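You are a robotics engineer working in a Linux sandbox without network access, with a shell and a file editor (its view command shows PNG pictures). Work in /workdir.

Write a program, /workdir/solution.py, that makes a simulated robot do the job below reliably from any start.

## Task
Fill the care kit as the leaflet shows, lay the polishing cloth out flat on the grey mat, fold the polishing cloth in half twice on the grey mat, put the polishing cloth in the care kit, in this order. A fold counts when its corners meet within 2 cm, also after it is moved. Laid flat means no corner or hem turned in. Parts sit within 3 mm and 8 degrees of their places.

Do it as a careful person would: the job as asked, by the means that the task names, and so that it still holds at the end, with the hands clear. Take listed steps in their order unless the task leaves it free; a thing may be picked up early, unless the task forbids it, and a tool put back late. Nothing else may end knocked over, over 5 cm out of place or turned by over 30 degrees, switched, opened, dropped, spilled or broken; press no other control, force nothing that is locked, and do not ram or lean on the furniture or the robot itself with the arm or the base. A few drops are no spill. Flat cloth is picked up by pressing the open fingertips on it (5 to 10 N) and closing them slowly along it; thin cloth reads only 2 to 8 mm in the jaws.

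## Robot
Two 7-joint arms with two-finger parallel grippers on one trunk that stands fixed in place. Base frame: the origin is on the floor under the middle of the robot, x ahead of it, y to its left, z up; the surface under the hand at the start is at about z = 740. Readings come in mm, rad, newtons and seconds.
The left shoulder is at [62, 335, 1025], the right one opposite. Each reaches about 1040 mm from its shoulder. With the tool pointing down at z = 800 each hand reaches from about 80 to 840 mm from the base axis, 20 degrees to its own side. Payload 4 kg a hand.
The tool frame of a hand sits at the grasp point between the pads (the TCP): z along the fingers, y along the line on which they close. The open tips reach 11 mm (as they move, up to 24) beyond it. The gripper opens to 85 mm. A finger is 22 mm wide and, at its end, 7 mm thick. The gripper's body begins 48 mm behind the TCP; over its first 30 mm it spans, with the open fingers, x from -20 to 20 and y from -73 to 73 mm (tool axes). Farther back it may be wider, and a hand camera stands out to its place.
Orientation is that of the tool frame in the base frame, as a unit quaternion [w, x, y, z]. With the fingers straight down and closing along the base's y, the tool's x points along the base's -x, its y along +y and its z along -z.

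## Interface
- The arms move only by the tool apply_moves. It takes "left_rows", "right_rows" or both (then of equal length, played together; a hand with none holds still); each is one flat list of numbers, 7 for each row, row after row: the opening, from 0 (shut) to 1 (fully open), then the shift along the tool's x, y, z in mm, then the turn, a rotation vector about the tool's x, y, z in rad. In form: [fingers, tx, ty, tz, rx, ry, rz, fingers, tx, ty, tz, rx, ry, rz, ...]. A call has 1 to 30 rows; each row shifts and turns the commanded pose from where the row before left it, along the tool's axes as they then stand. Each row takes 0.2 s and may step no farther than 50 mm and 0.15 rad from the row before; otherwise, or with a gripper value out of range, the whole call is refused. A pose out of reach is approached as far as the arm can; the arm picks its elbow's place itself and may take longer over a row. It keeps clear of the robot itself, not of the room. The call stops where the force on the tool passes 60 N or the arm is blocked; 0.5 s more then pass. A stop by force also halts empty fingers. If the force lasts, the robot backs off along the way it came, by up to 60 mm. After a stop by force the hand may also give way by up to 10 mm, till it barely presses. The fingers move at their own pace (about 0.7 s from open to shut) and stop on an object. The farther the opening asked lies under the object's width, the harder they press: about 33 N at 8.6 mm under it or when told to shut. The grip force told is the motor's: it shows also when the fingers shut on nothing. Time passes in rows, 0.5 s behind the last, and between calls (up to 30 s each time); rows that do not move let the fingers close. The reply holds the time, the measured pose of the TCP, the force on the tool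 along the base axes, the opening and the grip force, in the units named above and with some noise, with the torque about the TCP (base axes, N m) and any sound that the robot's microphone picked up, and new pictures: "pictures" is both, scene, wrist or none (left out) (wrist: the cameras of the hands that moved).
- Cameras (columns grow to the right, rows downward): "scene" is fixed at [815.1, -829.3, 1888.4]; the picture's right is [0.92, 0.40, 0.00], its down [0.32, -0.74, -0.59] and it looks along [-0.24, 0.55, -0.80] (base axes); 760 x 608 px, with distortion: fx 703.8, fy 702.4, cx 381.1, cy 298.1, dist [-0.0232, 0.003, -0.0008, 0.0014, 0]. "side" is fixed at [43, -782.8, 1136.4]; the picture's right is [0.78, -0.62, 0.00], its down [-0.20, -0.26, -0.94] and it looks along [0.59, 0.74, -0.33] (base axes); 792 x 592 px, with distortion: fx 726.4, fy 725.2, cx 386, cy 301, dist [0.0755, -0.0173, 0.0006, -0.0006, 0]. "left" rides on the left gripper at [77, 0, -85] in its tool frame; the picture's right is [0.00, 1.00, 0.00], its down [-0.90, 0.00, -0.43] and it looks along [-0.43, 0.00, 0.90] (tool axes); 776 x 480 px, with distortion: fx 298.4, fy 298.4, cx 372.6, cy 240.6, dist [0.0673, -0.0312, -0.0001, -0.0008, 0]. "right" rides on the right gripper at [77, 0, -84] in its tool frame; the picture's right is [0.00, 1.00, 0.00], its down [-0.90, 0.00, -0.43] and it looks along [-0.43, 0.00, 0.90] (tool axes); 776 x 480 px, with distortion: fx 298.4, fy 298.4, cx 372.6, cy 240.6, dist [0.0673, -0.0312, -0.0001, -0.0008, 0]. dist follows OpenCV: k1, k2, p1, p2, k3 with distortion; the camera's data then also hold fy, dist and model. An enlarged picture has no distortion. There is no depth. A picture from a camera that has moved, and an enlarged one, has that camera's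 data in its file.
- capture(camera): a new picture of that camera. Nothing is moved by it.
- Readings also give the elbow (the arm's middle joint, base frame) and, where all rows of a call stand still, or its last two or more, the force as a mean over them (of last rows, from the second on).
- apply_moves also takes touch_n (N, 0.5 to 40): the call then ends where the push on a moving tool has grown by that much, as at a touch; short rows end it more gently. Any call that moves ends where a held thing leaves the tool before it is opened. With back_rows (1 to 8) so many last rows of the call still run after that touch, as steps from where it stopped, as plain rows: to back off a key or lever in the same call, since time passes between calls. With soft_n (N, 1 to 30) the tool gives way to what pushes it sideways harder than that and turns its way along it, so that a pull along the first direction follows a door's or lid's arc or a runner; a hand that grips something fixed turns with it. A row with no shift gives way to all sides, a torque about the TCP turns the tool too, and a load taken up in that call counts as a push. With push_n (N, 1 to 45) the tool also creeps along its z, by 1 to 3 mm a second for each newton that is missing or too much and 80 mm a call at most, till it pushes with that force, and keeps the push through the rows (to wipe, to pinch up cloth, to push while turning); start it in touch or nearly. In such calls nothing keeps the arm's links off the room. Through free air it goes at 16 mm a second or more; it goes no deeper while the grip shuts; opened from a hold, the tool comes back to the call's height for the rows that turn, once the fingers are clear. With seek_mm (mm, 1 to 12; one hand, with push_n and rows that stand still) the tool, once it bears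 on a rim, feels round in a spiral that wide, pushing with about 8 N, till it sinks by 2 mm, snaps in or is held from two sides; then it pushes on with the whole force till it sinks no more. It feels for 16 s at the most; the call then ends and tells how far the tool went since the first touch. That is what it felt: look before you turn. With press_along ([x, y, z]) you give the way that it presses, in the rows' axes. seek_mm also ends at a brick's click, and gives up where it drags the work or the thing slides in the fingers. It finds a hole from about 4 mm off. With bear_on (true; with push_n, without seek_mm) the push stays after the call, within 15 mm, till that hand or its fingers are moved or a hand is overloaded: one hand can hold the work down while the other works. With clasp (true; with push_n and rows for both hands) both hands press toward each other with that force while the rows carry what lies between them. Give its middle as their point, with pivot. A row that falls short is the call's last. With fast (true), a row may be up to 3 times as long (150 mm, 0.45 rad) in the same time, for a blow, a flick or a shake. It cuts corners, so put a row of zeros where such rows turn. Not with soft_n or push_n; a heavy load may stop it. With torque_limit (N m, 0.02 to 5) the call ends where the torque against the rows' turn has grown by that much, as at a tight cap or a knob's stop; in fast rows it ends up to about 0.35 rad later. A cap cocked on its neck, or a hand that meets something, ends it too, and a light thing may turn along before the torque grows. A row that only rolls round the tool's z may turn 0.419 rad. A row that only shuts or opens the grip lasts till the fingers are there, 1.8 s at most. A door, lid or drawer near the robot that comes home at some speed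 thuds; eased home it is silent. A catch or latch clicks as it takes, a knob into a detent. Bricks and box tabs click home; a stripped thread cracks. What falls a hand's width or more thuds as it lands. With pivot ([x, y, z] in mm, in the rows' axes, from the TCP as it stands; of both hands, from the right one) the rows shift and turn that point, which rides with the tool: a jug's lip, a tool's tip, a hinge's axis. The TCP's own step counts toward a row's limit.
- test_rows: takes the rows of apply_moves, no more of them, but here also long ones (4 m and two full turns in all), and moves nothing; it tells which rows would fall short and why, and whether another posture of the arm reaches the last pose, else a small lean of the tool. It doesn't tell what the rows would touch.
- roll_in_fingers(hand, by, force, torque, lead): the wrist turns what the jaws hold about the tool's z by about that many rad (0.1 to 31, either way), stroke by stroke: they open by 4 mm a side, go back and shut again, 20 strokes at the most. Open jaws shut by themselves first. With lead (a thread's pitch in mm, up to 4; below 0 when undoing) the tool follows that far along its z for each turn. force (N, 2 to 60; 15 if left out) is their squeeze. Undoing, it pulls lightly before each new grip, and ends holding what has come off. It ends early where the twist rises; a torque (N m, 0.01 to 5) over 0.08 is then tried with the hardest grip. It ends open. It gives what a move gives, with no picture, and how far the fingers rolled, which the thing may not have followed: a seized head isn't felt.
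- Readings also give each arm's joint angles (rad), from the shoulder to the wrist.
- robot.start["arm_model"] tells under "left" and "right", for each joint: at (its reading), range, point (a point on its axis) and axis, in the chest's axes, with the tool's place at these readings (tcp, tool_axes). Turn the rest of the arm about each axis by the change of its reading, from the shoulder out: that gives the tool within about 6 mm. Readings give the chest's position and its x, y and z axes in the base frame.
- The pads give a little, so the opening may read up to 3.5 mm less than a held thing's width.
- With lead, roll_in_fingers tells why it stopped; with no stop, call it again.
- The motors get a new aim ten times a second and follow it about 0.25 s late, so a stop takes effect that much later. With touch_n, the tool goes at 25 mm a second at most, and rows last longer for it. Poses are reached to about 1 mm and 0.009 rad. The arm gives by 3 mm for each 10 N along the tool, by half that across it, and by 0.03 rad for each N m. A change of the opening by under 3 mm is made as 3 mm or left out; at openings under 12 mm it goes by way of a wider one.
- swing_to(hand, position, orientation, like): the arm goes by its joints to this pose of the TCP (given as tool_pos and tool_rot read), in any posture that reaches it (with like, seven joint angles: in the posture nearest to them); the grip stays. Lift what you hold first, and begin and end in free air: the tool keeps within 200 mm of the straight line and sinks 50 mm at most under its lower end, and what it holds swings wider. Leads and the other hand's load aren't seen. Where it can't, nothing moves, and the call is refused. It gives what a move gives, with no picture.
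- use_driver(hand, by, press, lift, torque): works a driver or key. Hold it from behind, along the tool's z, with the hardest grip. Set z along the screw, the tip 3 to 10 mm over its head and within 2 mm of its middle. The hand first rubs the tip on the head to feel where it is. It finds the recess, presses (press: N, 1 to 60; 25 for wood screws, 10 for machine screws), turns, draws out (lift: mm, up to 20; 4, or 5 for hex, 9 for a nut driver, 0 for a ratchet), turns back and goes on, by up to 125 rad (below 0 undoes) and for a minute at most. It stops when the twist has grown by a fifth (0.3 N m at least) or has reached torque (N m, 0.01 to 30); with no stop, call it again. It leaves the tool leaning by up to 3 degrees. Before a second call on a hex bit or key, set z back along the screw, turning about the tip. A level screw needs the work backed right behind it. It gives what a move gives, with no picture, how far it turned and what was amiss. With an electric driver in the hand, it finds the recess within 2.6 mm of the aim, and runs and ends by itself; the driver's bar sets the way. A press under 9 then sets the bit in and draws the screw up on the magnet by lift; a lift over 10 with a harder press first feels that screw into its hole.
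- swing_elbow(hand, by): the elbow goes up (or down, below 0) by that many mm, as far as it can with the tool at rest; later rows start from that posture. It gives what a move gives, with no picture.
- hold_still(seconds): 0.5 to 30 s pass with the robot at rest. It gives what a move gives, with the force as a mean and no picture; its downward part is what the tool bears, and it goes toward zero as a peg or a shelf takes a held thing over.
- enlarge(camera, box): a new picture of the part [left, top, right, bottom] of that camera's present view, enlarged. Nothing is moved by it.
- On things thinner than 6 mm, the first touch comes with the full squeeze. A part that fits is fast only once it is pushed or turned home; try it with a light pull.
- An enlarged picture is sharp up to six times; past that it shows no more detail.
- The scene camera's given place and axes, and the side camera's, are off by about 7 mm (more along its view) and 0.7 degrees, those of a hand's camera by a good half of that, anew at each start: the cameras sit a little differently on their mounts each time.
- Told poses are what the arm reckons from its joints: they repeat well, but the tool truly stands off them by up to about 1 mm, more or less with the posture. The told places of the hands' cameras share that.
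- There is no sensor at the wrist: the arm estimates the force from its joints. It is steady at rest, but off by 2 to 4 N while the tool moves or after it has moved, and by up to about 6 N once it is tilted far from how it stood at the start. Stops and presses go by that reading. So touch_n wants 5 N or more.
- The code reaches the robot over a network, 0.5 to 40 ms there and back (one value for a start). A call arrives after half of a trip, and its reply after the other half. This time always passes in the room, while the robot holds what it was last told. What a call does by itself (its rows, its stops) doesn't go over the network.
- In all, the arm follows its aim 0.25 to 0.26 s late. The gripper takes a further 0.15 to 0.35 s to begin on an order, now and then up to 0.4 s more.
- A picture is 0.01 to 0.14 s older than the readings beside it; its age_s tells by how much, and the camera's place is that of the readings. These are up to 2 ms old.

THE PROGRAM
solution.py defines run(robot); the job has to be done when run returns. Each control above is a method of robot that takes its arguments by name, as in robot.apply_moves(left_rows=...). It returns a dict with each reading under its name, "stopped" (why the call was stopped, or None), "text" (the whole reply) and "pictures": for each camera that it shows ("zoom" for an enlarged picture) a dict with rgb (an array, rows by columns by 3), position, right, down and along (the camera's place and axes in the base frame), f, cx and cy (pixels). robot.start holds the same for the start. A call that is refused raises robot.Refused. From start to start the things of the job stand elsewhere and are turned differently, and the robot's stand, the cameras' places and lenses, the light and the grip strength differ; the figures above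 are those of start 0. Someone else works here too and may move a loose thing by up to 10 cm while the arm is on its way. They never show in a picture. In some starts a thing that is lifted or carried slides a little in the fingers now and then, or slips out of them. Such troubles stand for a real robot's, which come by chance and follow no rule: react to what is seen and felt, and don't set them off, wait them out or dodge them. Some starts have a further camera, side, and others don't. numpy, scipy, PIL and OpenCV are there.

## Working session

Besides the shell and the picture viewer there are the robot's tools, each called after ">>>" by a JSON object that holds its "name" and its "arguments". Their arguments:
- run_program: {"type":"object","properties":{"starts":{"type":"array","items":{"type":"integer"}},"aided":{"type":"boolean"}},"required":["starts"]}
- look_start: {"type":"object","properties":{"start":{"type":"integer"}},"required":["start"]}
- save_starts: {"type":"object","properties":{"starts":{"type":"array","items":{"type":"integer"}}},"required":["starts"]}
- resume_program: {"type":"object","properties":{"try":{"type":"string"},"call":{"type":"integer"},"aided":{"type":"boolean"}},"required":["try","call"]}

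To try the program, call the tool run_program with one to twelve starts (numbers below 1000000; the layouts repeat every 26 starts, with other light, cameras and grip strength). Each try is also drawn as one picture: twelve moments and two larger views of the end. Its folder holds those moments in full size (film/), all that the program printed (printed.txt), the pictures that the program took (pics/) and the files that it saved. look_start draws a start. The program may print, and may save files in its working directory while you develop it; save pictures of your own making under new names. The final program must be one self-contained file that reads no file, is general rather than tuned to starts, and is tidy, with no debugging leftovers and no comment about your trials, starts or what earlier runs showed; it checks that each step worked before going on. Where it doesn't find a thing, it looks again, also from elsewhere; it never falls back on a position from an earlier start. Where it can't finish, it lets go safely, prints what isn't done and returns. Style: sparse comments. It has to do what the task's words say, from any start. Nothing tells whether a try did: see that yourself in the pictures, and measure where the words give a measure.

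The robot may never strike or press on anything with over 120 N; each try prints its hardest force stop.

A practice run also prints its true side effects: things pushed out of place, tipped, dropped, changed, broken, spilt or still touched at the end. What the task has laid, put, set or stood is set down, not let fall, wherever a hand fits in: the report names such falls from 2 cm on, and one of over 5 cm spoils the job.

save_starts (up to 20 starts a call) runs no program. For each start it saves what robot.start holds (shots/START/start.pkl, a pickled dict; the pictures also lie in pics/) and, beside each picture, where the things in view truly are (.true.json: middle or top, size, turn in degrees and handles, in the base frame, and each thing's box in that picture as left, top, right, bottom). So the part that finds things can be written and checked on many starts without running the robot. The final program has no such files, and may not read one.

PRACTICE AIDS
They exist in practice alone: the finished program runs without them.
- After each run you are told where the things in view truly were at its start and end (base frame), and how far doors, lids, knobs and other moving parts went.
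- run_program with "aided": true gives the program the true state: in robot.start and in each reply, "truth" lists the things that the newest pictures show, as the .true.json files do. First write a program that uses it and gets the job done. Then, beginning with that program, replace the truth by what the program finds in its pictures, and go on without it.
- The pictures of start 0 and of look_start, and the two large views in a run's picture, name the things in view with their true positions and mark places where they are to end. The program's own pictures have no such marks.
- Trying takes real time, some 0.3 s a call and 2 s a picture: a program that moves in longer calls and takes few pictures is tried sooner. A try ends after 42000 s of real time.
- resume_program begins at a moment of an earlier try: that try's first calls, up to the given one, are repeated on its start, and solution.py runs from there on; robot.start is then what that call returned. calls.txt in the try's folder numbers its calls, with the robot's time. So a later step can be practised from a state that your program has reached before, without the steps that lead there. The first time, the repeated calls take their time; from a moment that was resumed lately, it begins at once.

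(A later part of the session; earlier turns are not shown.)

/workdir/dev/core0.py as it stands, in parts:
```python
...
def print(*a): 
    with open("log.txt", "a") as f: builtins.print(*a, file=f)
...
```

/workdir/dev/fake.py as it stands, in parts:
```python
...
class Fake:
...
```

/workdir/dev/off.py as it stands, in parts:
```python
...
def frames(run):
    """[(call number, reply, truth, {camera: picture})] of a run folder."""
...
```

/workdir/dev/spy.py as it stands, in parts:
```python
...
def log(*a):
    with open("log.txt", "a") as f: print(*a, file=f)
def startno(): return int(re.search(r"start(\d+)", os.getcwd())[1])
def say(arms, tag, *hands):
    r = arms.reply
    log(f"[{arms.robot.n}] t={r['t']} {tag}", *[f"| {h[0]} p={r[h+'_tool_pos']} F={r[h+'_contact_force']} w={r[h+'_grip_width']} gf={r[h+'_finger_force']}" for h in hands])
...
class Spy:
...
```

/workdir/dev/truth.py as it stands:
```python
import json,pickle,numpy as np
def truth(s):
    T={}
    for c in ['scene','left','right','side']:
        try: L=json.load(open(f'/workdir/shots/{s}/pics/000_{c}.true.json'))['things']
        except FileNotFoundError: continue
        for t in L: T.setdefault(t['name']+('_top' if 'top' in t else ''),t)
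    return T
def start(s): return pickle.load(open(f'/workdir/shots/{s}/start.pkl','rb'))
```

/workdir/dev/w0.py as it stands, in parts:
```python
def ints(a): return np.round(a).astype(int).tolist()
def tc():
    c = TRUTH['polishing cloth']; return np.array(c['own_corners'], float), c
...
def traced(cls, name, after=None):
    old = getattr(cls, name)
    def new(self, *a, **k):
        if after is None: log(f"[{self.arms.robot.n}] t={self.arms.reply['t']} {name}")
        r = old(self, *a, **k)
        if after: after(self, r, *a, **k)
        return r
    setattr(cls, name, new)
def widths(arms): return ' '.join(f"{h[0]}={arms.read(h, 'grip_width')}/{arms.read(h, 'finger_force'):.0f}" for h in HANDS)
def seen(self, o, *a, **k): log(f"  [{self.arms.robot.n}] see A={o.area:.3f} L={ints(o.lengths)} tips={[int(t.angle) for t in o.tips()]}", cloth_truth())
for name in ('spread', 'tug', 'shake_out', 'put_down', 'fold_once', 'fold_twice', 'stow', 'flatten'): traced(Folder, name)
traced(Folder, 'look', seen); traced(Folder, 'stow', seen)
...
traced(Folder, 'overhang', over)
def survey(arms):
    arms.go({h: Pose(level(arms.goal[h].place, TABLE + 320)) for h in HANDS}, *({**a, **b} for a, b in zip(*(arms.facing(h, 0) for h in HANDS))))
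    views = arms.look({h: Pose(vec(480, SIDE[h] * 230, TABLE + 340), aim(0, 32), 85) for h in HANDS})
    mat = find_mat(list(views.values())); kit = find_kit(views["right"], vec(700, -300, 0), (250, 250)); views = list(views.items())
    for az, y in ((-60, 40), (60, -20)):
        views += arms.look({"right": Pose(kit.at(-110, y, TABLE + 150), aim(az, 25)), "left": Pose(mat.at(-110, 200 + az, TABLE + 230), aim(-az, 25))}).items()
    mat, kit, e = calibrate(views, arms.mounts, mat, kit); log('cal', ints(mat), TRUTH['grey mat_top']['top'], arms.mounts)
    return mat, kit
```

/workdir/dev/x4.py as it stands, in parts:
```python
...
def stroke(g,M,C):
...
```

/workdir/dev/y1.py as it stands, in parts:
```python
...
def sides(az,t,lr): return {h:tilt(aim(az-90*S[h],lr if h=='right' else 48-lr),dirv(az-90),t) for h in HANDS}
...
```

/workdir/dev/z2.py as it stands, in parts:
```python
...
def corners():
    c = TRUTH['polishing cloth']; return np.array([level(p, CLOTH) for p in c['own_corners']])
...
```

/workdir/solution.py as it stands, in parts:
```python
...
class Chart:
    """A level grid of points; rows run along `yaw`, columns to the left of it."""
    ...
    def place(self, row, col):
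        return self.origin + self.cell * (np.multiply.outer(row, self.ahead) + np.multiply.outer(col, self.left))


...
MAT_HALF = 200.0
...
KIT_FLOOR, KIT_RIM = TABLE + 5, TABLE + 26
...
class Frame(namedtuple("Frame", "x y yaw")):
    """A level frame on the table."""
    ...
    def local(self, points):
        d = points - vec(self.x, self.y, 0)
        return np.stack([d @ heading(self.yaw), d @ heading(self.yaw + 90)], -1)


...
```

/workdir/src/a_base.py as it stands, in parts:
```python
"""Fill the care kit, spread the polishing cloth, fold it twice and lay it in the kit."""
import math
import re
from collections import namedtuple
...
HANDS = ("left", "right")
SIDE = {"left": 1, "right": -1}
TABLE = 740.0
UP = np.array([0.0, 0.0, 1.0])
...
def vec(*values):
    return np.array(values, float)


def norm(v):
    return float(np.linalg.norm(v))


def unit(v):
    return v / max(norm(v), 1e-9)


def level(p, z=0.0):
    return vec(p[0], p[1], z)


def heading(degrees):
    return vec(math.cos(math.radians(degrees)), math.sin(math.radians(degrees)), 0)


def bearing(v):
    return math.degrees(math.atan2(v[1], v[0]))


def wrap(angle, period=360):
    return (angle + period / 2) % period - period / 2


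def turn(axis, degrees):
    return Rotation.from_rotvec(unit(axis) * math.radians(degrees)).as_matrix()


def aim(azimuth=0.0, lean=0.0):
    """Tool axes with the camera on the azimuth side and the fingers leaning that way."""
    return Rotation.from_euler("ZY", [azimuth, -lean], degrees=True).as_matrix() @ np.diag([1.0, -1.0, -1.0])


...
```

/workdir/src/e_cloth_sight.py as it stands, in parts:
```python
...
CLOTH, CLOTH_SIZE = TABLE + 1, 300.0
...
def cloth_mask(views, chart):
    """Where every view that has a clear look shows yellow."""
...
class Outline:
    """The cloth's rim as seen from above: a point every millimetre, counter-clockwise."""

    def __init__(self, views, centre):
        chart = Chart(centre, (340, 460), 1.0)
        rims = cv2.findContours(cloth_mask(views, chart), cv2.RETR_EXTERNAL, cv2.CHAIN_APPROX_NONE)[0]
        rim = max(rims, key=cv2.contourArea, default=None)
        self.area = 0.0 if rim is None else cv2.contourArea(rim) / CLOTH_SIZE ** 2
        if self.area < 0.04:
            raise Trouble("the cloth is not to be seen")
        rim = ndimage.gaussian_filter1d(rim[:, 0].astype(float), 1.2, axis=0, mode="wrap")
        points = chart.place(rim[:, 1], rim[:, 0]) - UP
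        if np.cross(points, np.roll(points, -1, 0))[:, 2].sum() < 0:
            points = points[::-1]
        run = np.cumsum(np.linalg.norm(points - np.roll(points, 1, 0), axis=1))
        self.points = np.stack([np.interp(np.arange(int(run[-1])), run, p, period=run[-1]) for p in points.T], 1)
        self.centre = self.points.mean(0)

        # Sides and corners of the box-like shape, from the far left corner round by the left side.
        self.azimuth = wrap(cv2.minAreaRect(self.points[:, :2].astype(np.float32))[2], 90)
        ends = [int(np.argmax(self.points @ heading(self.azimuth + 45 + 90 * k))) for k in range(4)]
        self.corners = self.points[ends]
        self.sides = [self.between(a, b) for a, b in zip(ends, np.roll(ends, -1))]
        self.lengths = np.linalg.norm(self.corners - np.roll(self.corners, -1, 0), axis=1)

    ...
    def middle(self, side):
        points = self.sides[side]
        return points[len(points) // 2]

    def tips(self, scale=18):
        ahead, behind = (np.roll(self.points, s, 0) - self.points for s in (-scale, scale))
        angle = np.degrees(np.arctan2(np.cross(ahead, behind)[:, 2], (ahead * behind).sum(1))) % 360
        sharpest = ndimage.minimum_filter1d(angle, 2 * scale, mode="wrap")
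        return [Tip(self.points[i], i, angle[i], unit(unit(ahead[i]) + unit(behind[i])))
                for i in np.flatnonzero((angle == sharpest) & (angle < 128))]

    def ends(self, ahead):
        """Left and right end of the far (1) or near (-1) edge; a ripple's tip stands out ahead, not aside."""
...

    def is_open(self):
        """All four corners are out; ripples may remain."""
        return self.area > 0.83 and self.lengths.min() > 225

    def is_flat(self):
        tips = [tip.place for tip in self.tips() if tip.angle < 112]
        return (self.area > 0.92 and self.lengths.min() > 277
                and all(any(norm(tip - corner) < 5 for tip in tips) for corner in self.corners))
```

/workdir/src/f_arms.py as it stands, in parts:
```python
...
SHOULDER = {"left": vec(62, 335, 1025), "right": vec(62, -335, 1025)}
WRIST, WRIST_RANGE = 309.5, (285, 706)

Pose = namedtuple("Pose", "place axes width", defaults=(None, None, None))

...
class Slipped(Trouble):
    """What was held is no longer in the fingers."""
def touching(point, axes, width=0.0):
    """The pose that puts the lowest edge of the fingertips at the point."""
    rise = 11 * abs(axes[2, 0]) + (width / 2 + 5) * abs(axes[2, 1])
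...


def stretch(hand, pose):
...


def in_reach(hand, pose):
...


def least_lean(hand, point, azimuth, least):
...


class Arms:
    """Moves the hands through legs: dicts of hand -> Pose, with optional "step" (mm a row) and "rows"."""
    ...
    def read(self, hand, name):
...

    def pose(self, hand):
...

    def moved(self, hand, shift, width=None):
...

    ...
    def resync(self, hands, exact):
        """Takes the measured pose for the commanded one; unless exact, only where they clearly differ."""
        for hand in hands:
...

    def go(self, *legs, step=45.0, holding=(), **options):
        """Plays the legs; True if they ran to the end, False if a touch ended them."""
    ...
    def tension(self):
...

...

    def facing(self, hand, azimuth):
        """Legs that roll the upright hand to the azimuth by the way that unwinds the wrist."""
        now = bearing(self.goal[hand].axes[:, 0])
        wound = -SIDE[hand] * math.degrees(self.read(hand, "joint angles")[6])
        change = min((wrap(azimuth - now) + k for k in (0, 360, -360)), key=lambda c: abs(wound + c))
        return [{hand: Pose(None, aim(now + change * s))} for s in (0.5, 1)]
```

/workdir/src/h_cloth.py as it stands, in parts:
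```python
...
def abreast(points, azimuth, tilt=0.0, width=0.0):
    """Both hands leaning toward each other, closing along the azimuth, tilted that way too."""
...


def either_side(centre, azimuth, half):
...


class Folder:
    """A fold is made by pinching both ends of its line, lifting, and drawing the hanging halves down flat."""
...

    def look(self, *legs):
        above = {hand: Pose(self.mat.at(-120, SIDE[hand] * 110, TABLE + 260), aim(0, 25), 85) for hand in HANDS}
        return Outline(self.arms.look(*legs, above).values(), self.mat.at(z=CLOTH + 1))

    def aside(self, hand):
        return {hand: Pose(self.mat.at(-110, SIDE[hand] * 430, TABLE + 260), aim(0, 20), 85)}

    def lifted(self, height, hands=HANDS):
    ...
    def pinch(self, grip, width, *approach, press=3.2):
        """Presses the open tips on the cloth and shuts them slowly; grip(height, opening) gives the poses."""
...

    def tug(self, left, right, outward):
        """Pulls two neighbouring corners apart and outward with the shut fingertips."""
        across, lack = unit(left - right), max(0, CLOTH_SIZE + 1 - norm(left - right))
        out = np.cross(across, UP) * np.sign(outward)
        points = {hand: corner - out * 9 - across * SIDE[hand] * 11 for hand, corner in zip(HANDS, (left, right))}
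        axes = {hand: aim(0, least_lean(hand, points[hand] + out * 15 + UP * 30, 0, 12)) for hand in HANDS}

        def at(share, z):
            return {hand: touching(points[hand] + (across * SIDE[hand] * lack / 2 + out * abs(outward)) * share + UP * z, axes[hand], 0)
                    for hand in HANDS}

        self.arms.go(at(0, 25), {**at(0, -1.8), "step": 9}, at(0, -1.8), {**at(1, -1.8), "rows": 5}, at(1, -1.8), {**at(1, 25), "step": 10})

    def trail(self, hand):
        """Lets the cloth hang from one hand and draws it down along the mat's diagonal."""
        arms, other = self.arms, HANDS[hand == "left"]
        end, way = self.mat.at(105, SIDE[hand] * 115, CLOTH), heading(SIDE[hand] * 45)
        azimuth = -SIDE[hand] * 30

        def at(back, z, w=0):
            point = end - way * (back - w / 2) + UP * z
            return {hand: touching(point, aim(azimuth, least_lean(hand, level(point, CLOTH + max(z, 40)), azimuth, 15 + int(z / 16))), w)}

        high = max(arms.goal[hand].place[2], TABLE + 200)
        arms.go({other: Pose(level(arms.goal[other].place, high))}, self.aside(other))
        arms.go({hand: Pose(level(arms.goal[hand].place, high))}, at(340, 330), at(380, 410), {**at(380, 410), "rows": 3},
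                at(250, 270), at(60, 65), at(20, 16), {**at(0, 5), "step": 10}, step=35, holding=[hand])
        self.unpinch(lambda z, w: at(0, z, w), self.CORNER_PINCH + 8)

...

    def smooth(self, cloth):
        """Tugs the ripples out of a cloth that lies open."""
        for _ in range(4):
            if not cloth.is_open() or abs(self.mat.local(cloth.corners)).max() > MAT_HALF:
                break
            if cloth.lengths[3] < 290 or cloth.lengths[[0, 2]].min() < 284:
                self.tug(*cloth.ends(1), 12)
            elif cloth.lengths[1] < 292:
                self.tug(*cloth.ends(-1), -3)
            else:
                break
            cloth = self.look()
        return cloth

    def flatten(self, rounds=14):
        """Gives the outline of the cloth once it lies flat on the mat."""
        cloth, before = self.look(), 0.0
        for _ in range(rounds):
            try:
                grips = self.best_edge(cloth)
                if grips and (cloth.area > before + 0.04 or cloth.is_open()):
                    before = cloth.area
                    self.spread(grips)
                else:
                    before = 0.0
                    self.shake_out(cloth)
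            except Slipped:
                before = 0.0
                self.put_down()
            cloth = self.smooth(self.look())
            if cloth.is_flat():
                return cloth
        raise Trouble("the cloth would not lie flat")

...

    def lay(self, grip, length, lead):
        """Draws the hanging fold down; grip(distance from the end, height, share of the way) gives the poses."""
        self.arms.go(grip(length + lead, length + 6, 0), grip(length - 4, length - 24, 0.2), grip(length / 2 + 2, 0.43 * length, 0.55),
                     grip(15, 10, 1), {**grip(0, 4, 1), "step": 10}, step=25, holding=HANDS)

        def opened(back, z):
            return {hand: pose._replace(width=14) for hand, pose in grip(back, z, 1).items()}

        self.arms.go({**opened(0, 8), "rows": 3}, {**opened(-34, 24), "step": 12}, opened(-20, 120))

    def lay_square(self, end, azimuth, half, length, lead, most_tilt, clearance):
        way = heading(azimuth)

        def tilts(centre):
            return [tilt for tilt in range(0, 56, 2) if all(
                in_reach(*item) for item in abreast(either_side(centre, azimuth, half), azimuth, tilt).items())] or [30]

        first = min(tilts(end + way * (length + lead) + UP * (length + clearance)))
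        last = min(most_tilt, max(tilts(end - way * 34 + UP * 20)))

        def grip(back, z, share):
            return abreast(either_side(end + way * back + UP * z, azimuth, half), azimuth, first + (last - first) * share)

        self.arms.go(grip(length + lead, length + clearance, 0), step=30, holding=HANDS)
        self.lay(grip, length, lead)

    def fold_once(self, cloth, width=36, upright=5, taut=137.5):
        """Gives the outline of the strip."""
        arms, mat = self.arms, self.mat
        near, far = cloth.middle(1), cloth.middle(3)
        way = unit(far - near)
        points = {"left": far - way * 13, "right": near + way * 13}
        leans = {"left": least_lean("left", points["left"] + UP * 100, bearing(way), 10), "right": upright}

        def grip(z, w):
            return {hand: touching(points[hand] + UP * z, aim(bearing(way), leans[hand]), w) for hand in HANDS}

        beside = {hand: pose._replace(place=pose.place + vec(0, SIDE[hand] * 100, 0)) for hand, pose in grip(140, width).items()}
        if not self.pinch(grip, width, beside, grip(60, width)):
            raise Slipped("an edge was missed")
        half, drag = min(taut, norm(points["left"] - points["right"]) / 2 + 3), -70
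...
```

View /workdir/view/a.png

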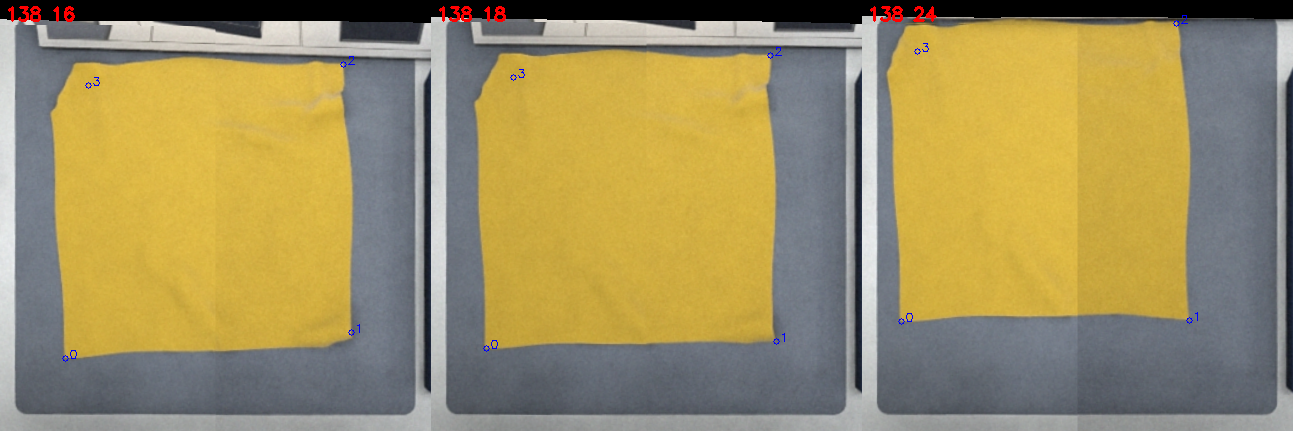

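```bash
cd /workdir; cp -r src src_v23; python - <<'E'
import re
def sub(path, old, new):
    s=open(path).read(); assert s.count(old)==1, (path, old[:60], s.count(old)); open(path,'w').write(s.replace(old,new))
def between(path, first, last, new):
    s=open(path).read(); a=s.index(first); b=s.index(last,a) if last else len(s); open(path,'w').write(s[:a]+new+s[b:])
E_='src/e_cloth_sight.py'; F='src/f_arms.py'; H='src/h_cloth.py'
sub(E_,'def __init__(self, views, centre):','def __init__(self, views, centre, azimuth=0.0):')
sub(E_,'self.azimuth = wrap(cv2.minAreaRect(self.points[:, :2].astype(np.float32))[2], 90)','self.azimuth = azimuth + wrap(cv2.minAreaRect(self.points[:, :2].astype(np.float32))[2] - azimuth, 90)')
sub(E_,'''    def is_open(self):''','''    def line(self, side):
        """A point on the side's middle part and the unit vector along it."""
        points = self.sides[side]
        points = points[len(points) // 5:len(points) - len(points) // 5]
        return points.mean(0), unit(np.arange(len(points)) @ (points - points.mean(0)))

    def missing(self, corner):
        """From where the corner should be to the nearest point of the rim."""
        (a, u), (b, v) = self.line(corner - 1), self.line(corner)
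        due = a + u * np.cross(b - a, v)[2] / np.cross(u, v)[2]
        return due, min(self.points - due, key=norm)

    def is_open(self):''')
sub(F,'WRIST, WRIST_RANGE = 309.5, (285, 706)\n','WRIST, WRIST_RANGE = 309.5, (285, 706)\nEASY_JOINTS = [-0.3, 0.5, -0.8, 1.8, 0.6, 0.9, -0.9]\n')
between(F,'    def facing(',None,'''    def at_ease(self, hand):
        """The elbow is up or a little out, and neither shoulder nor wrist is bent backward."""
        now, joints = self.pose(hand), self.read(hand, "joint angles")
        line = unit(now.place - WRIST * now.axes[:, 2] - SHOULDER[hand])
        out, elbow = unit(np.cross(UP, line)), self.read(hand, "elbow") - SHOULDER[hand]
        swivel = math.degrees(math.atan2(SIDE[hand] * elbow @ out, elbow @ np.cross(line, out)))
        return -15 < swivel < 45 and joints[1] > 0 and joints[5] > 0 and abs(joints[6] - EASY_JOINTS[6]) < 2

    def swing(self, hand, pose):
        """Takes the arm to the pose in its easy posture; False where it can't get there that way."""
        x, y, z, w = Rotation.from_matrix(pose.axes).as_quat().tolist()
        try:
            self.reply = self.robot.swing_to(hand=hand, position=pose.place.tolist(), orientation=[w, x, y, z], like=EASY_JOINTS)
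        except self.robot.Refused:
            return False
        self.goal[hand] = self.goal[hand]._replace(place=pose.place, axes=pose.axes)
        if self.reply["stopped"]:
            self.resync([hand], True)
        return not self.reply["stopped"]

    def ease(self):
        for hand in HANDS:
            if not self.at_ease(hand) and not self.swing(hand, self.goal[hand]):
                with contextlib.suppress(self.robot.Refused):
                    self.reply = self.robot.swing_elbow(hand=hand, by=400)

    def facing(self, hand, azimuth):
        """Legs that roll the upright hand to the azimuth by the way that unwinds the wrist."""
        now = bearing(self.goal[hand].axes[:, 0])
        wound = -SIDE[hand] * math.degrees(self.read(hand, "joint angles")[6])
        change = min((wrap(azimuth - now) + k for k in (0, 360, -360)), key=lambda c: abs(wound + c))
        return [{hand: Pose(None, aim(now + change * s))} for s in (0.5, 1)]


''')
sub('src/a_base.py','import math\n','import contextlib\nimport math\n')
between(H,'    def look(self, *legs):','    def aside(','''    def look(self, *legs, azimuth=0.0):
        back = max(-120, 510 - self.mat.x)
        above = {hand: Pose(self.mat.at(back, SIDE[hand] * 115, TABLE + 260), aim(0, 22), 85) for hand in HANDS}
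        views = self.arms.look(*legs, above)
        self.arms.ease()
        return Outline(views.values(), self.mat.at(z=CLOTH + 1), azimuth)

''')
between(H,'    def tug(','    def trail(','''    def stroke(self, strokes, depth=1.8):
        """Draws the shut fingertips over the cloth; strokes: hand -> (start, shift)."""
        axes = {hand: aim(0, max(least_lean(hand, point + UP * 30, 0, 12) for point in (start, start + shift)))
                for hand, (start, shift) in strokes.items()}
        rows = 3 + int(max(norm(shift) for _, shift in strokes.values()) / 10)

        def at(share, z):
            return {hand: touching(start + shift * share + UP * z, axes[hand], 0) for hand, (start, shift) in strokes.items()}

        self.arms.go(at(0, 25), {**at(0, -depth), "step": 9}, at(0, -depth), {**at(1, -depth), "rows": rows}, at(1, -depth),
                     {**at(1, 25), "step": 10})

    def tug(self, cloth, ahead):
        """Pulls the far (1) or near (-1) corners outward, each by what its two sides lack."""
        left, right = cloth.ends(ahead)
        across, lack = unit(left - right), max(0, CLOTH_SIZE + 1 - norm(left - right))
        out = np.cross(across, UP) * ahead
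        self.stroke({hand: (corner - out * 9 - across * SIDE[hand] * 11,
                            across * SIDE[hand] * lack / 2 + out * np.clip(CLOTH_SIZE - 2 - length, 2, 24))
                     for hand, corner, length in zip(HANDS, (left, right), cloth.lengths[[0, 2]])})

    def untuck(self, cloth, corner, on_top):
        """A corner turned under rolls out when the cloth over it is drawn inward; one turned over is drawn outward."""
        due, gap = cloth.missing(corner)
        hand = HANDS[corner > 1]
        self.stroke({hand: (due + gap * 1.7, -gap * 1.7) if on_top else (due + gap * 2 + unit(gap) * 20, gap * 2 + unit(gap) * 12)})

''')
between(H,'    def smooth(','    def flatten(','''    def smooth(self, cloth):
        """Works the ripples and turned corners out of a cloth that lies open."""
        untucked = 0
        for _ in range(7):
            if not cloth.is_open() or abs(self.mat.local(cloth.corners)).max() > MAT_HALF + 10:
                break
            gaps = [norm(cloth.missing(corner)[1]) for corner in range(4)]
            blunt = [corner for corner in range(4) if gaps[corner] > 12 and not cloth.is_sharp(corner)]
            if blunt and cloth.area > 0.9 and cloth.lengths.min() > 255 and untucked < 3:
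                self.untuck(cloth, blunt[0], untucked == 1)
                untucked += 1
            elif cloth.lengths[3] < 290:
                self.tug(cloth, 1)
            elif cloth.lengths[1] < 292:
                self.tug(cloth, -1)
            elif cloth.lengths.min() < 287:
                self.tug(cloth, 1 if self.mat.local(cloth.corners)[:, 0].min() < -172 else -1)
            else:
                break
            cloth = self.look()
        return cloth

''')
between(E_,'    def is_flat(',None,'''    def is_sharp(self, corner):
        return any(tip.angle < 112 and norm(tip.place - self.corners[corner]) < 5 for tip in self.tips())

    def is_flat(self):
        return self.area > 0.92 and self.lengths.min() > 277 and all(map(self.is_sharp, range(4)))


''')
between(H,'    def lay(self','@@@' and None,'''    def lay(self, grip, length, lead):
        """Draws the hanging fold down; grip(distance from the end, height, share of the way) gives the poses."""
        self.arms.go(grip(length + lead, length + 6, 0), grip(length + lead * 0.55, length - 16, 0.1), grip(length - 4, length - 26, 0.2),
                     grip(length / 2 + 2, 0.43 * length, 0.55), grip(15, 10, 1), {**grip(0, 4, 1), "step": 10}, step=20, holding=HANDS)

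        def opened(back, z):
            return {hand: pose._replace(width=14) for hand, pose in grip(back, z, 1).items()}

        self.arms.go({**opened(0, 8), "rows": 3}, {**opened(-34, 24), "step": 12}, opened(-20, 120))

    def lay_square(self, end, azimuth, half, length, lead, most_tilt, clearance):
        way = heading(azimuth)

        def tilts(centre):
            return [tilt for tilt in range(0, 56, 2) if all(
                in_reach(*item) for item in abreast(either_side(centre, azimuth, half), azimuth, tilt).items())] or [30]

        first = min(tilts(end + way * (length + lead) + UP * (length + clearance)))
        last = min(most_tilt, max(tilts(end - way * 34 + UP * 20)))

        def grip(back, z, share):
            return abreast(either_side(end + way * back + UP * z, azimuth, half), azimuth, first + (last - first) * share)

        self.arms.go(grip(length + lead, length + clearance, 0), step=30, holding=HANDS)
        self.lay(grip, length, lead)

    def fold_once(self, cloth, width=42, shift=0.0, taut=137.5):
        """Gives the outline of the strip."""
        arms, mat = self.arms, self.mat
        near, far = cloth.middle(1), cloth.middle(3)
        way = unit(far - near)
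        points = {hand: point + np.cross(way, UP) * shift for hand, point in zip(HANDS, (far - way * 13, near + way * 13))}
        lean = least_lean("left", points["left"] + UP * 100, bearing(way), 10)
        leans = {"left": lean, "right": max(5, lean - 22)}

        def grip(z, w):
            return {hand: touching(points[hand] + UP * z, aim(bearing(way), leans[hand]), w) for hand in HANDS}

        beside = {hand: pose._replace(place=pose.place + vec(0, SIDE[hand] * 100, 0)) for hand, pose in grip(140, width).items()}
        if not self.pinch(grip, width, beside, grip(60, width)):
            raise Slipped("an edge was missed")
        half, drag = min(taut, norm(points["left"] - points["right"]) / 2 + 3), -70
        end = vec(mat.x - 50, np.clip(70, mat.y - 5, mat.y + 120), CLOTH)
        tilts = {"left": (25, 42), "right": (0, 32)}

        def hang(back, z, share):
            return {hand: touching(point, turn(heading(drag - 90), np.interp(share, (0, 1), tilts[hand])) @ aim(drag + 90, leans[hand]))
                    for hand, point in either_side(end + heading(drag) * back + UP * z, drag, half).items()}

        arms.go(self.lifted(110), hang(182, 150, 0), step=35, holding=HANDS)
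        self.lay(hang, 132, 50)
        return self.look({hand: arms.moved(hand, vec(0, SIDE[hand] * 80, 40)) for hand in HANDS}, azimuth=drag + 90)

    def overhang(self, views, point, azimuth):
        """How far the strip reaches ahead of and behind a point on its open side."""
        chart = Chart(point + heading(azimuth + 90) * 8, (190, 26), 1.0, azimuth)
        rows = np.flatnonzero(cloth_mask(views, chart).sum(1) > 3)
        return (rows[-1] - 190, 190 - rows[0]) if len(rows) else (0, 0)

    def fold_twice(self, strip, width=42, bare=0.0, inset=6.2, bearing_laid=45, lead=80):
        """Gives the outline of the square.

        Pressing fingers drag only the layer they touch, so at the open side they take the lower one by its bare hem.
        """
        arms, mat = self.arms, self.mat
        folded, free = strip.middle(0), strip.middle(2)
        across = unit(folded - free)
        azimuth = bearing(across) - 90
        left, right = folded - across * 12 + UP, free + across * inset

        def grip(z, w):
            return abreast({"left": left + UP * z, "right": right + UP * z}, azimuth, 0, w)

        def push(inward, z):
            return abreast({"right": right + across * inward + UP * z}, azimuth, 0, width)

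        approach = [grip(70, width)]
        if bare:
            approach += [{**grip(20, width), **push(9, 14)}, {**push(9, -0.3), "step": 7}, push(9, -0.3), {**push(9 + bare, -0.3), "rows": 3},
                         push(9 + bare, -0.3), push(9 + bare, 10)]
        if not self.pinch(grip, width, *approach):
            raise Slipped("the strip was missed")
        views = arms.look({"right": Pose()}, free=False)
        self.overhang([views["right"]], right, azimuth)
        half, length = norm(left - right) / 2, (CLOTH_SIZE - width) / 2
        arms.go(self.lifted(length + 15), step=25, holding=HANDS)
        self.note("hang")
        centre = vec(np.clip(590, mat.x - 85, mat.x - 20), np.clip(20, mat.y - 85, mat.y + 85), CLOTH)
        self.lay_square(centre - heading(bearing_laid) * (length - 75), bearing_laid, half, length, lead, 44, 22)
        return self.look(azimuth=bearing_laid)

    def note(self, tag):
        pass

    def excess(self, square):
        """How far the loose corners stand out beyond a true quarter, lengthwise and sideways, and the frame for that."""
        point, along = square.line(1)
        frame = Frame(*point[:2], bearing(along) + 90)
        x, y = frame.local(square.points).T
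        far, right = x[y < y.min() + 35].max(), y[x > x.max() - 35].min()
        return frame, far, right, far - CLOTH_SIZE / 2, y[x > x.max() - 35].max() - right - CLOTH_SIZE / 2

    def shove(self, hand, edge, azimuth, distance):
        """Ploughs an edge toward the robot with the fingertips' lowest corners on the ground."""
        axes = aim(azimuth, least_lean(hand, edge + heading(azimuth) * 20 + UP * 50, azimuth, 14))

        def at(x, z):
            return {hand: touching(edge + heading(azimuth) * (x + 4.5) + UP * z, axes, 12)}

        self.arms.go(at(8, 45), {**at(8, -1), "step": 12}, at(8, -1), {**at(-distance, -1), "step": 4}, at(-distance, -1),
                     at(5 - distance, 0), {**at(10 - distance, 30), "step": 12})

    def square_up(self, square):
        frame, far, right, long, wide = self.excess(square)
        self.shove("right", frame.at(far, right + 13), frame.yaw, max(long, 0) + 2)
        self.note("along")
        self.arms.go({"right": Pose(self.mat.at(-120, -160, TABLE + 200), aim(0, 22))})
        self.shove("left" if frame.yaw > 25 else "right", frame.at(CLOTH_SIZE / 2 - 14, right), frame.yaw - 90, max(wide, 0) + 2)
        return self.look(self.lifted(40), azimuth=square.azimuth)

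    def stow(self, square, side=0, pin=46, half=61):
        """One finger of each hand pins the square while the other ploughs its folded edge up against it."""
        arms, kit, width = self.arms, self.kit, pin + 14
        point, across = square.line(side)
        frame = Frame(*point[:2], bearing(across) + 90)
        x, y = frame.local(square.points).T
        centre = (y[x < pin].min() + y[x < pin].max()) / 2

        def grip(z, w):
            tilt = min(14, math.degrees(math.asin(3 / max(w, 3))))
            return abreast(either_side(frame.at(pin - w / 2, centre, CLOTH + z), frame.yaw, half), frame.yaw, tilt, w)

        if not self.pinch(grip, width, abreast(either_side(frame.at(0, centre, CLOTH + 110), frame.yaw, half + 25), frame.yaw, 0, width), grip(35, width)):
            raise Slipped("the folded cloth was missed")
        self.note("plough")
        length = CLOTH_SIZE / 2 - pin
        arms.go({hand: arms.moved(hand, heading(frame.yaw) * 40 + UP * (length + 42)) for hand in HANDS}, step=30, holding=HANDS)
        self.note("hang")
        self.lay_square(kit.at(-192, 0, KIT_FLOOR + 1), kit.yaw, half, length, 30, 28, 45)
        arms.go(self.lifted(60), {**self.aside("left"), "right": Pose(kit.at(-215, 0, TABLE + 200), aim(kit.yaw, 25), 85)})
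        return Outline([arms.look({"right": Pose()})["right"]], kit.at(-150, 0, KIT_FLOOR + 4), kit.yaw)


''')
sub('dev/w0.py',"'stow', 'flatten')","'stow', 'flatten', 'untuck', 'square_up')")
between('dev/w0.py','def survey(arms):','    mat = find_mat','''def posture(self, r, *a, **k):
    log('   ease' if not a else '   swing', r, self.reply['t'], *[np.array(self.read(h, 'joint angles')) for h in HANDS])
_swing = Arms.swing
def swing(self, hand, pose):
    t, q = self.reply['t'], np.array(self.read(hand, 'joint angles')); r = _swing(self, hand, pose)
    log('   swing', hand[0], r, '%.1fs' % (self.reply['t'] - t), q, np.array(self.read(hand, 'joint angles'))); return r
Arms.swing = swing
traced(Folder, 'excess', lambda self, r, sq: log('   excess', ints(r[0]), ints(r[3:])))
def survey(arms):
    high = {h: Pose(vec(520, SIDE[h] * 230, TABLE + 330), aim(0, 28), 85) for h in HANDS}
    for h in HANDS:
        if not arms.swing(h, high[h]): arms.go({h: Pose(level(arms.goal[h].place, TABLE + 320))}, *arms.facing(h, 0))
    views = arms.look(high)
''')
E
cat > dev/w1.py <<'E'
def note(self, tag):
    log('   ', tag, widths(self.arms), 'ten %.1f' % self.arms.tension(), ints(tc()[0]))
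    if tag == 'plough':
        self.arms.go({h: Pose() for h in HANDS}, pictures='wrist')
Folder.note = note
def run(robot):
    robot = Spy(robot); arms = Arms(robot); mat, kit = survey(arms); f = Folder(arms, mat, kit); k = STARTS.index(startno()) if startno() in STARTS else 0
    v1, v2 = [(dict(shift=3.5), dict(width=42)), (dict(shift=0), dict(width=42, bare=9)), (dict(shift=3.5, width=30), dict(width=50)), (dict(shift=0), dict(width=50, bare=9))][k % 4]
    log(v1, v2)
    try:
        square = f.fold_twice(f.fold_once(f.flatten(1), **v1), **v2)
        if k >= 4: square = f.square_up(square)
        f.excess(square)
        f.stow(square)
    except Trouble as e:
        log('TROUBLE', repr(e)); say(arms, 'trouble', *HANDS); arms.go({h: Pose() for h in HANDS}, pictures='both')
STARTS = [156, 157, 158, 159, 160, 161, 162, 164, 167, 171, 175, 178]
E
cat > dev/mk.sh <<'E'
#!/bin/bash
cd /workdir; cat src/[a-h]_*.py dev/spy.py dev/w0.py "$@" > solution.py; python -m pyflakes solution.py 2>/dev/null | head
E
chmod +x dev/mk.sh; dev/mk.sh dev/w1.py
cat >> dev/fake.py <<'E'
    def swing_to(s,hand,position,orientation,like):
        r=dict(s.r); r[hand+'_tool_pos']=position; r[hand+'_tool_rot']=orientation; r['text']=''; r['pictures']={}; s.r=r; return r
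E
python - <<'E'
exec(open('/workdir/dev/off.py').read())
print([(k,list(r['pictures'])) for k,r,T in frames('023_start135')])
E
```

```text
[(0, ['scene', 'right', 'left', 'side']), (2, ['right', 'left']), (3, ['right', 'left']), (4, ['right', 'left']), (5, ['right', 'left']), (16, ['right', 'left']), (18, ['right', 'left']), (20, ['right', 'left']), (26, ['right', 'left']), (30, ['right']), (35, ['right', 'left']), (38, ['right', 'left']), (44, ['right']), (45, ['right'])]
```

```bash
cd /workdir; cat > dev/t8.py <<'E'
# dry run with made-up outlines: catches plain bugs and reach trouble
import sys,os; sys.path.insert(0,'/workdir/dev')
from fake import Fake
from truth import start
import inspect
os.makedirs('/tmp/start0',exist_ok=True); os.chdir('/tmp/start0'); open('log.txt','w')
exec(''.join(open('/workdir/src/'+f).read() for f in sorted(os.listdir('/workdir/src')) if f[0]<'i'))
SHAPE=[None]
def cloth_mask(views,chart):
    fr,hx,hy=SHAPE[0]; x,y=np.moveaxis(fr.local(chart.points),-1,0); return np.uint8((abs(x)<hx)&(abs(y)<hy))
class F(Fake):
    def apply_moves(s,**k):
        for h in HANDS:
            rows=k.get(h+'_rows')
            if not rows: continue
            p=np.array(s.r[h+'_tool_pos']); q=s.r[h+'_tool_rot']; A=Rotation.from_quat([*q[1:],q[0]]); L=[]
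            for w in np.reshape(rows,(-1,7)):
                p=p+A.apply(w[1:4]); A=A*Rotation.from_rotvec(w[4:]); L.append(stretch(h,Pose(p,A.as_matrix())))
            if max(L)>712 or min(L)<280: print('   reach',h,int(min(L)),int(max(L)),[f.function for f in inspect.stack()[2:5]])
        k.pop('pictures',None); return Fake.apply_moves(s,**k)
Arms.look=lambda self,*legs,free=True,**o:(self.go(*legs,**o),{h:None for h in HANDS})[1]
Arms.ease=lambda self:None
for mx,my in ((565,-60),(565,90),(715,-10),(715,40),(665,90),(615,-60)):
    print(mx,my); rb=F(start(0)); arms=Arms(rb); mat=Frame(mx,my,0); kit=Frame(mx+92,my-322,0); f=Folder(arms,mat,kit)
    SHAPE[0]=(Frame(mx-10,my,0),145,145); cloth=f.look(); f.tug(cloth,1); f.look(); f.tug(cloth,-1); f.look(); f.untuck(cloth,0,0)
    SHAPE[0]=(Frame(mx-50+22,np.clip(70,my-5,my+120)-60,20),150,75); strip=f.fold_once(cloth,shift=3.5)
    SHAPE[0]=(Frame(np.clip(590,mx-85,mx-20),np.clip(20,my-85,my+85),45),75,75); sq=f.fold_twice(strip,bare=9); sq=f.square_up(sq); print('  ',np.round(f.excess(sq)[3:]),round(sq.azimuth))
    SHAPE[0]=(Frame(*kit.at(-150)[:2],0),75,75); f.stow(sq); print('  t',rb.r['t'])
E
python dev/t8.py
```

```text
565 -60
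   [-0. -0.] 45
  t 95.8
565 90
   [-0. -0.] 45
  t 95.0
715 -10
   reach right 533 716 ['pinch', 'fold_twice', '<module>']
   reach right 711 730 ['fold_twice', '<module>']
   reach right 701 722 ['lay_square', 'fold_twice', '<module>']
   [-0. -0.] 45
  t 95.6
715 40
   reach right 549 716 ['pinch', 'fold_twice', '<module>']
   reach right 711 730 ['fold_twice', '<module>']
   reach right 701 722 ['lay_square', 'fold_twice', '<module>']
   [-0. -0.] 45
  t 95.0
665 90
   [-0. -0.] 45
  t 95.4
615 -60
   [-0. -0.] 45
  t 95.6
```

```bash
cd /workdir; python - <<'E'
s=open('src/h_cloth.py').read()
s=s.replace("arms.go(self.lifted(length + 15), step=25, holding=HANDS)","arms.go({hand: arms.moved(hand, vec(-25, 0, length + 15)) for hand in HANDS}, step=25, holding=HANDS)")
open('src/h_cloth.py','w').write(s)
E
dev/mk.sh dev/w1.py
```

```text
(no output)
```

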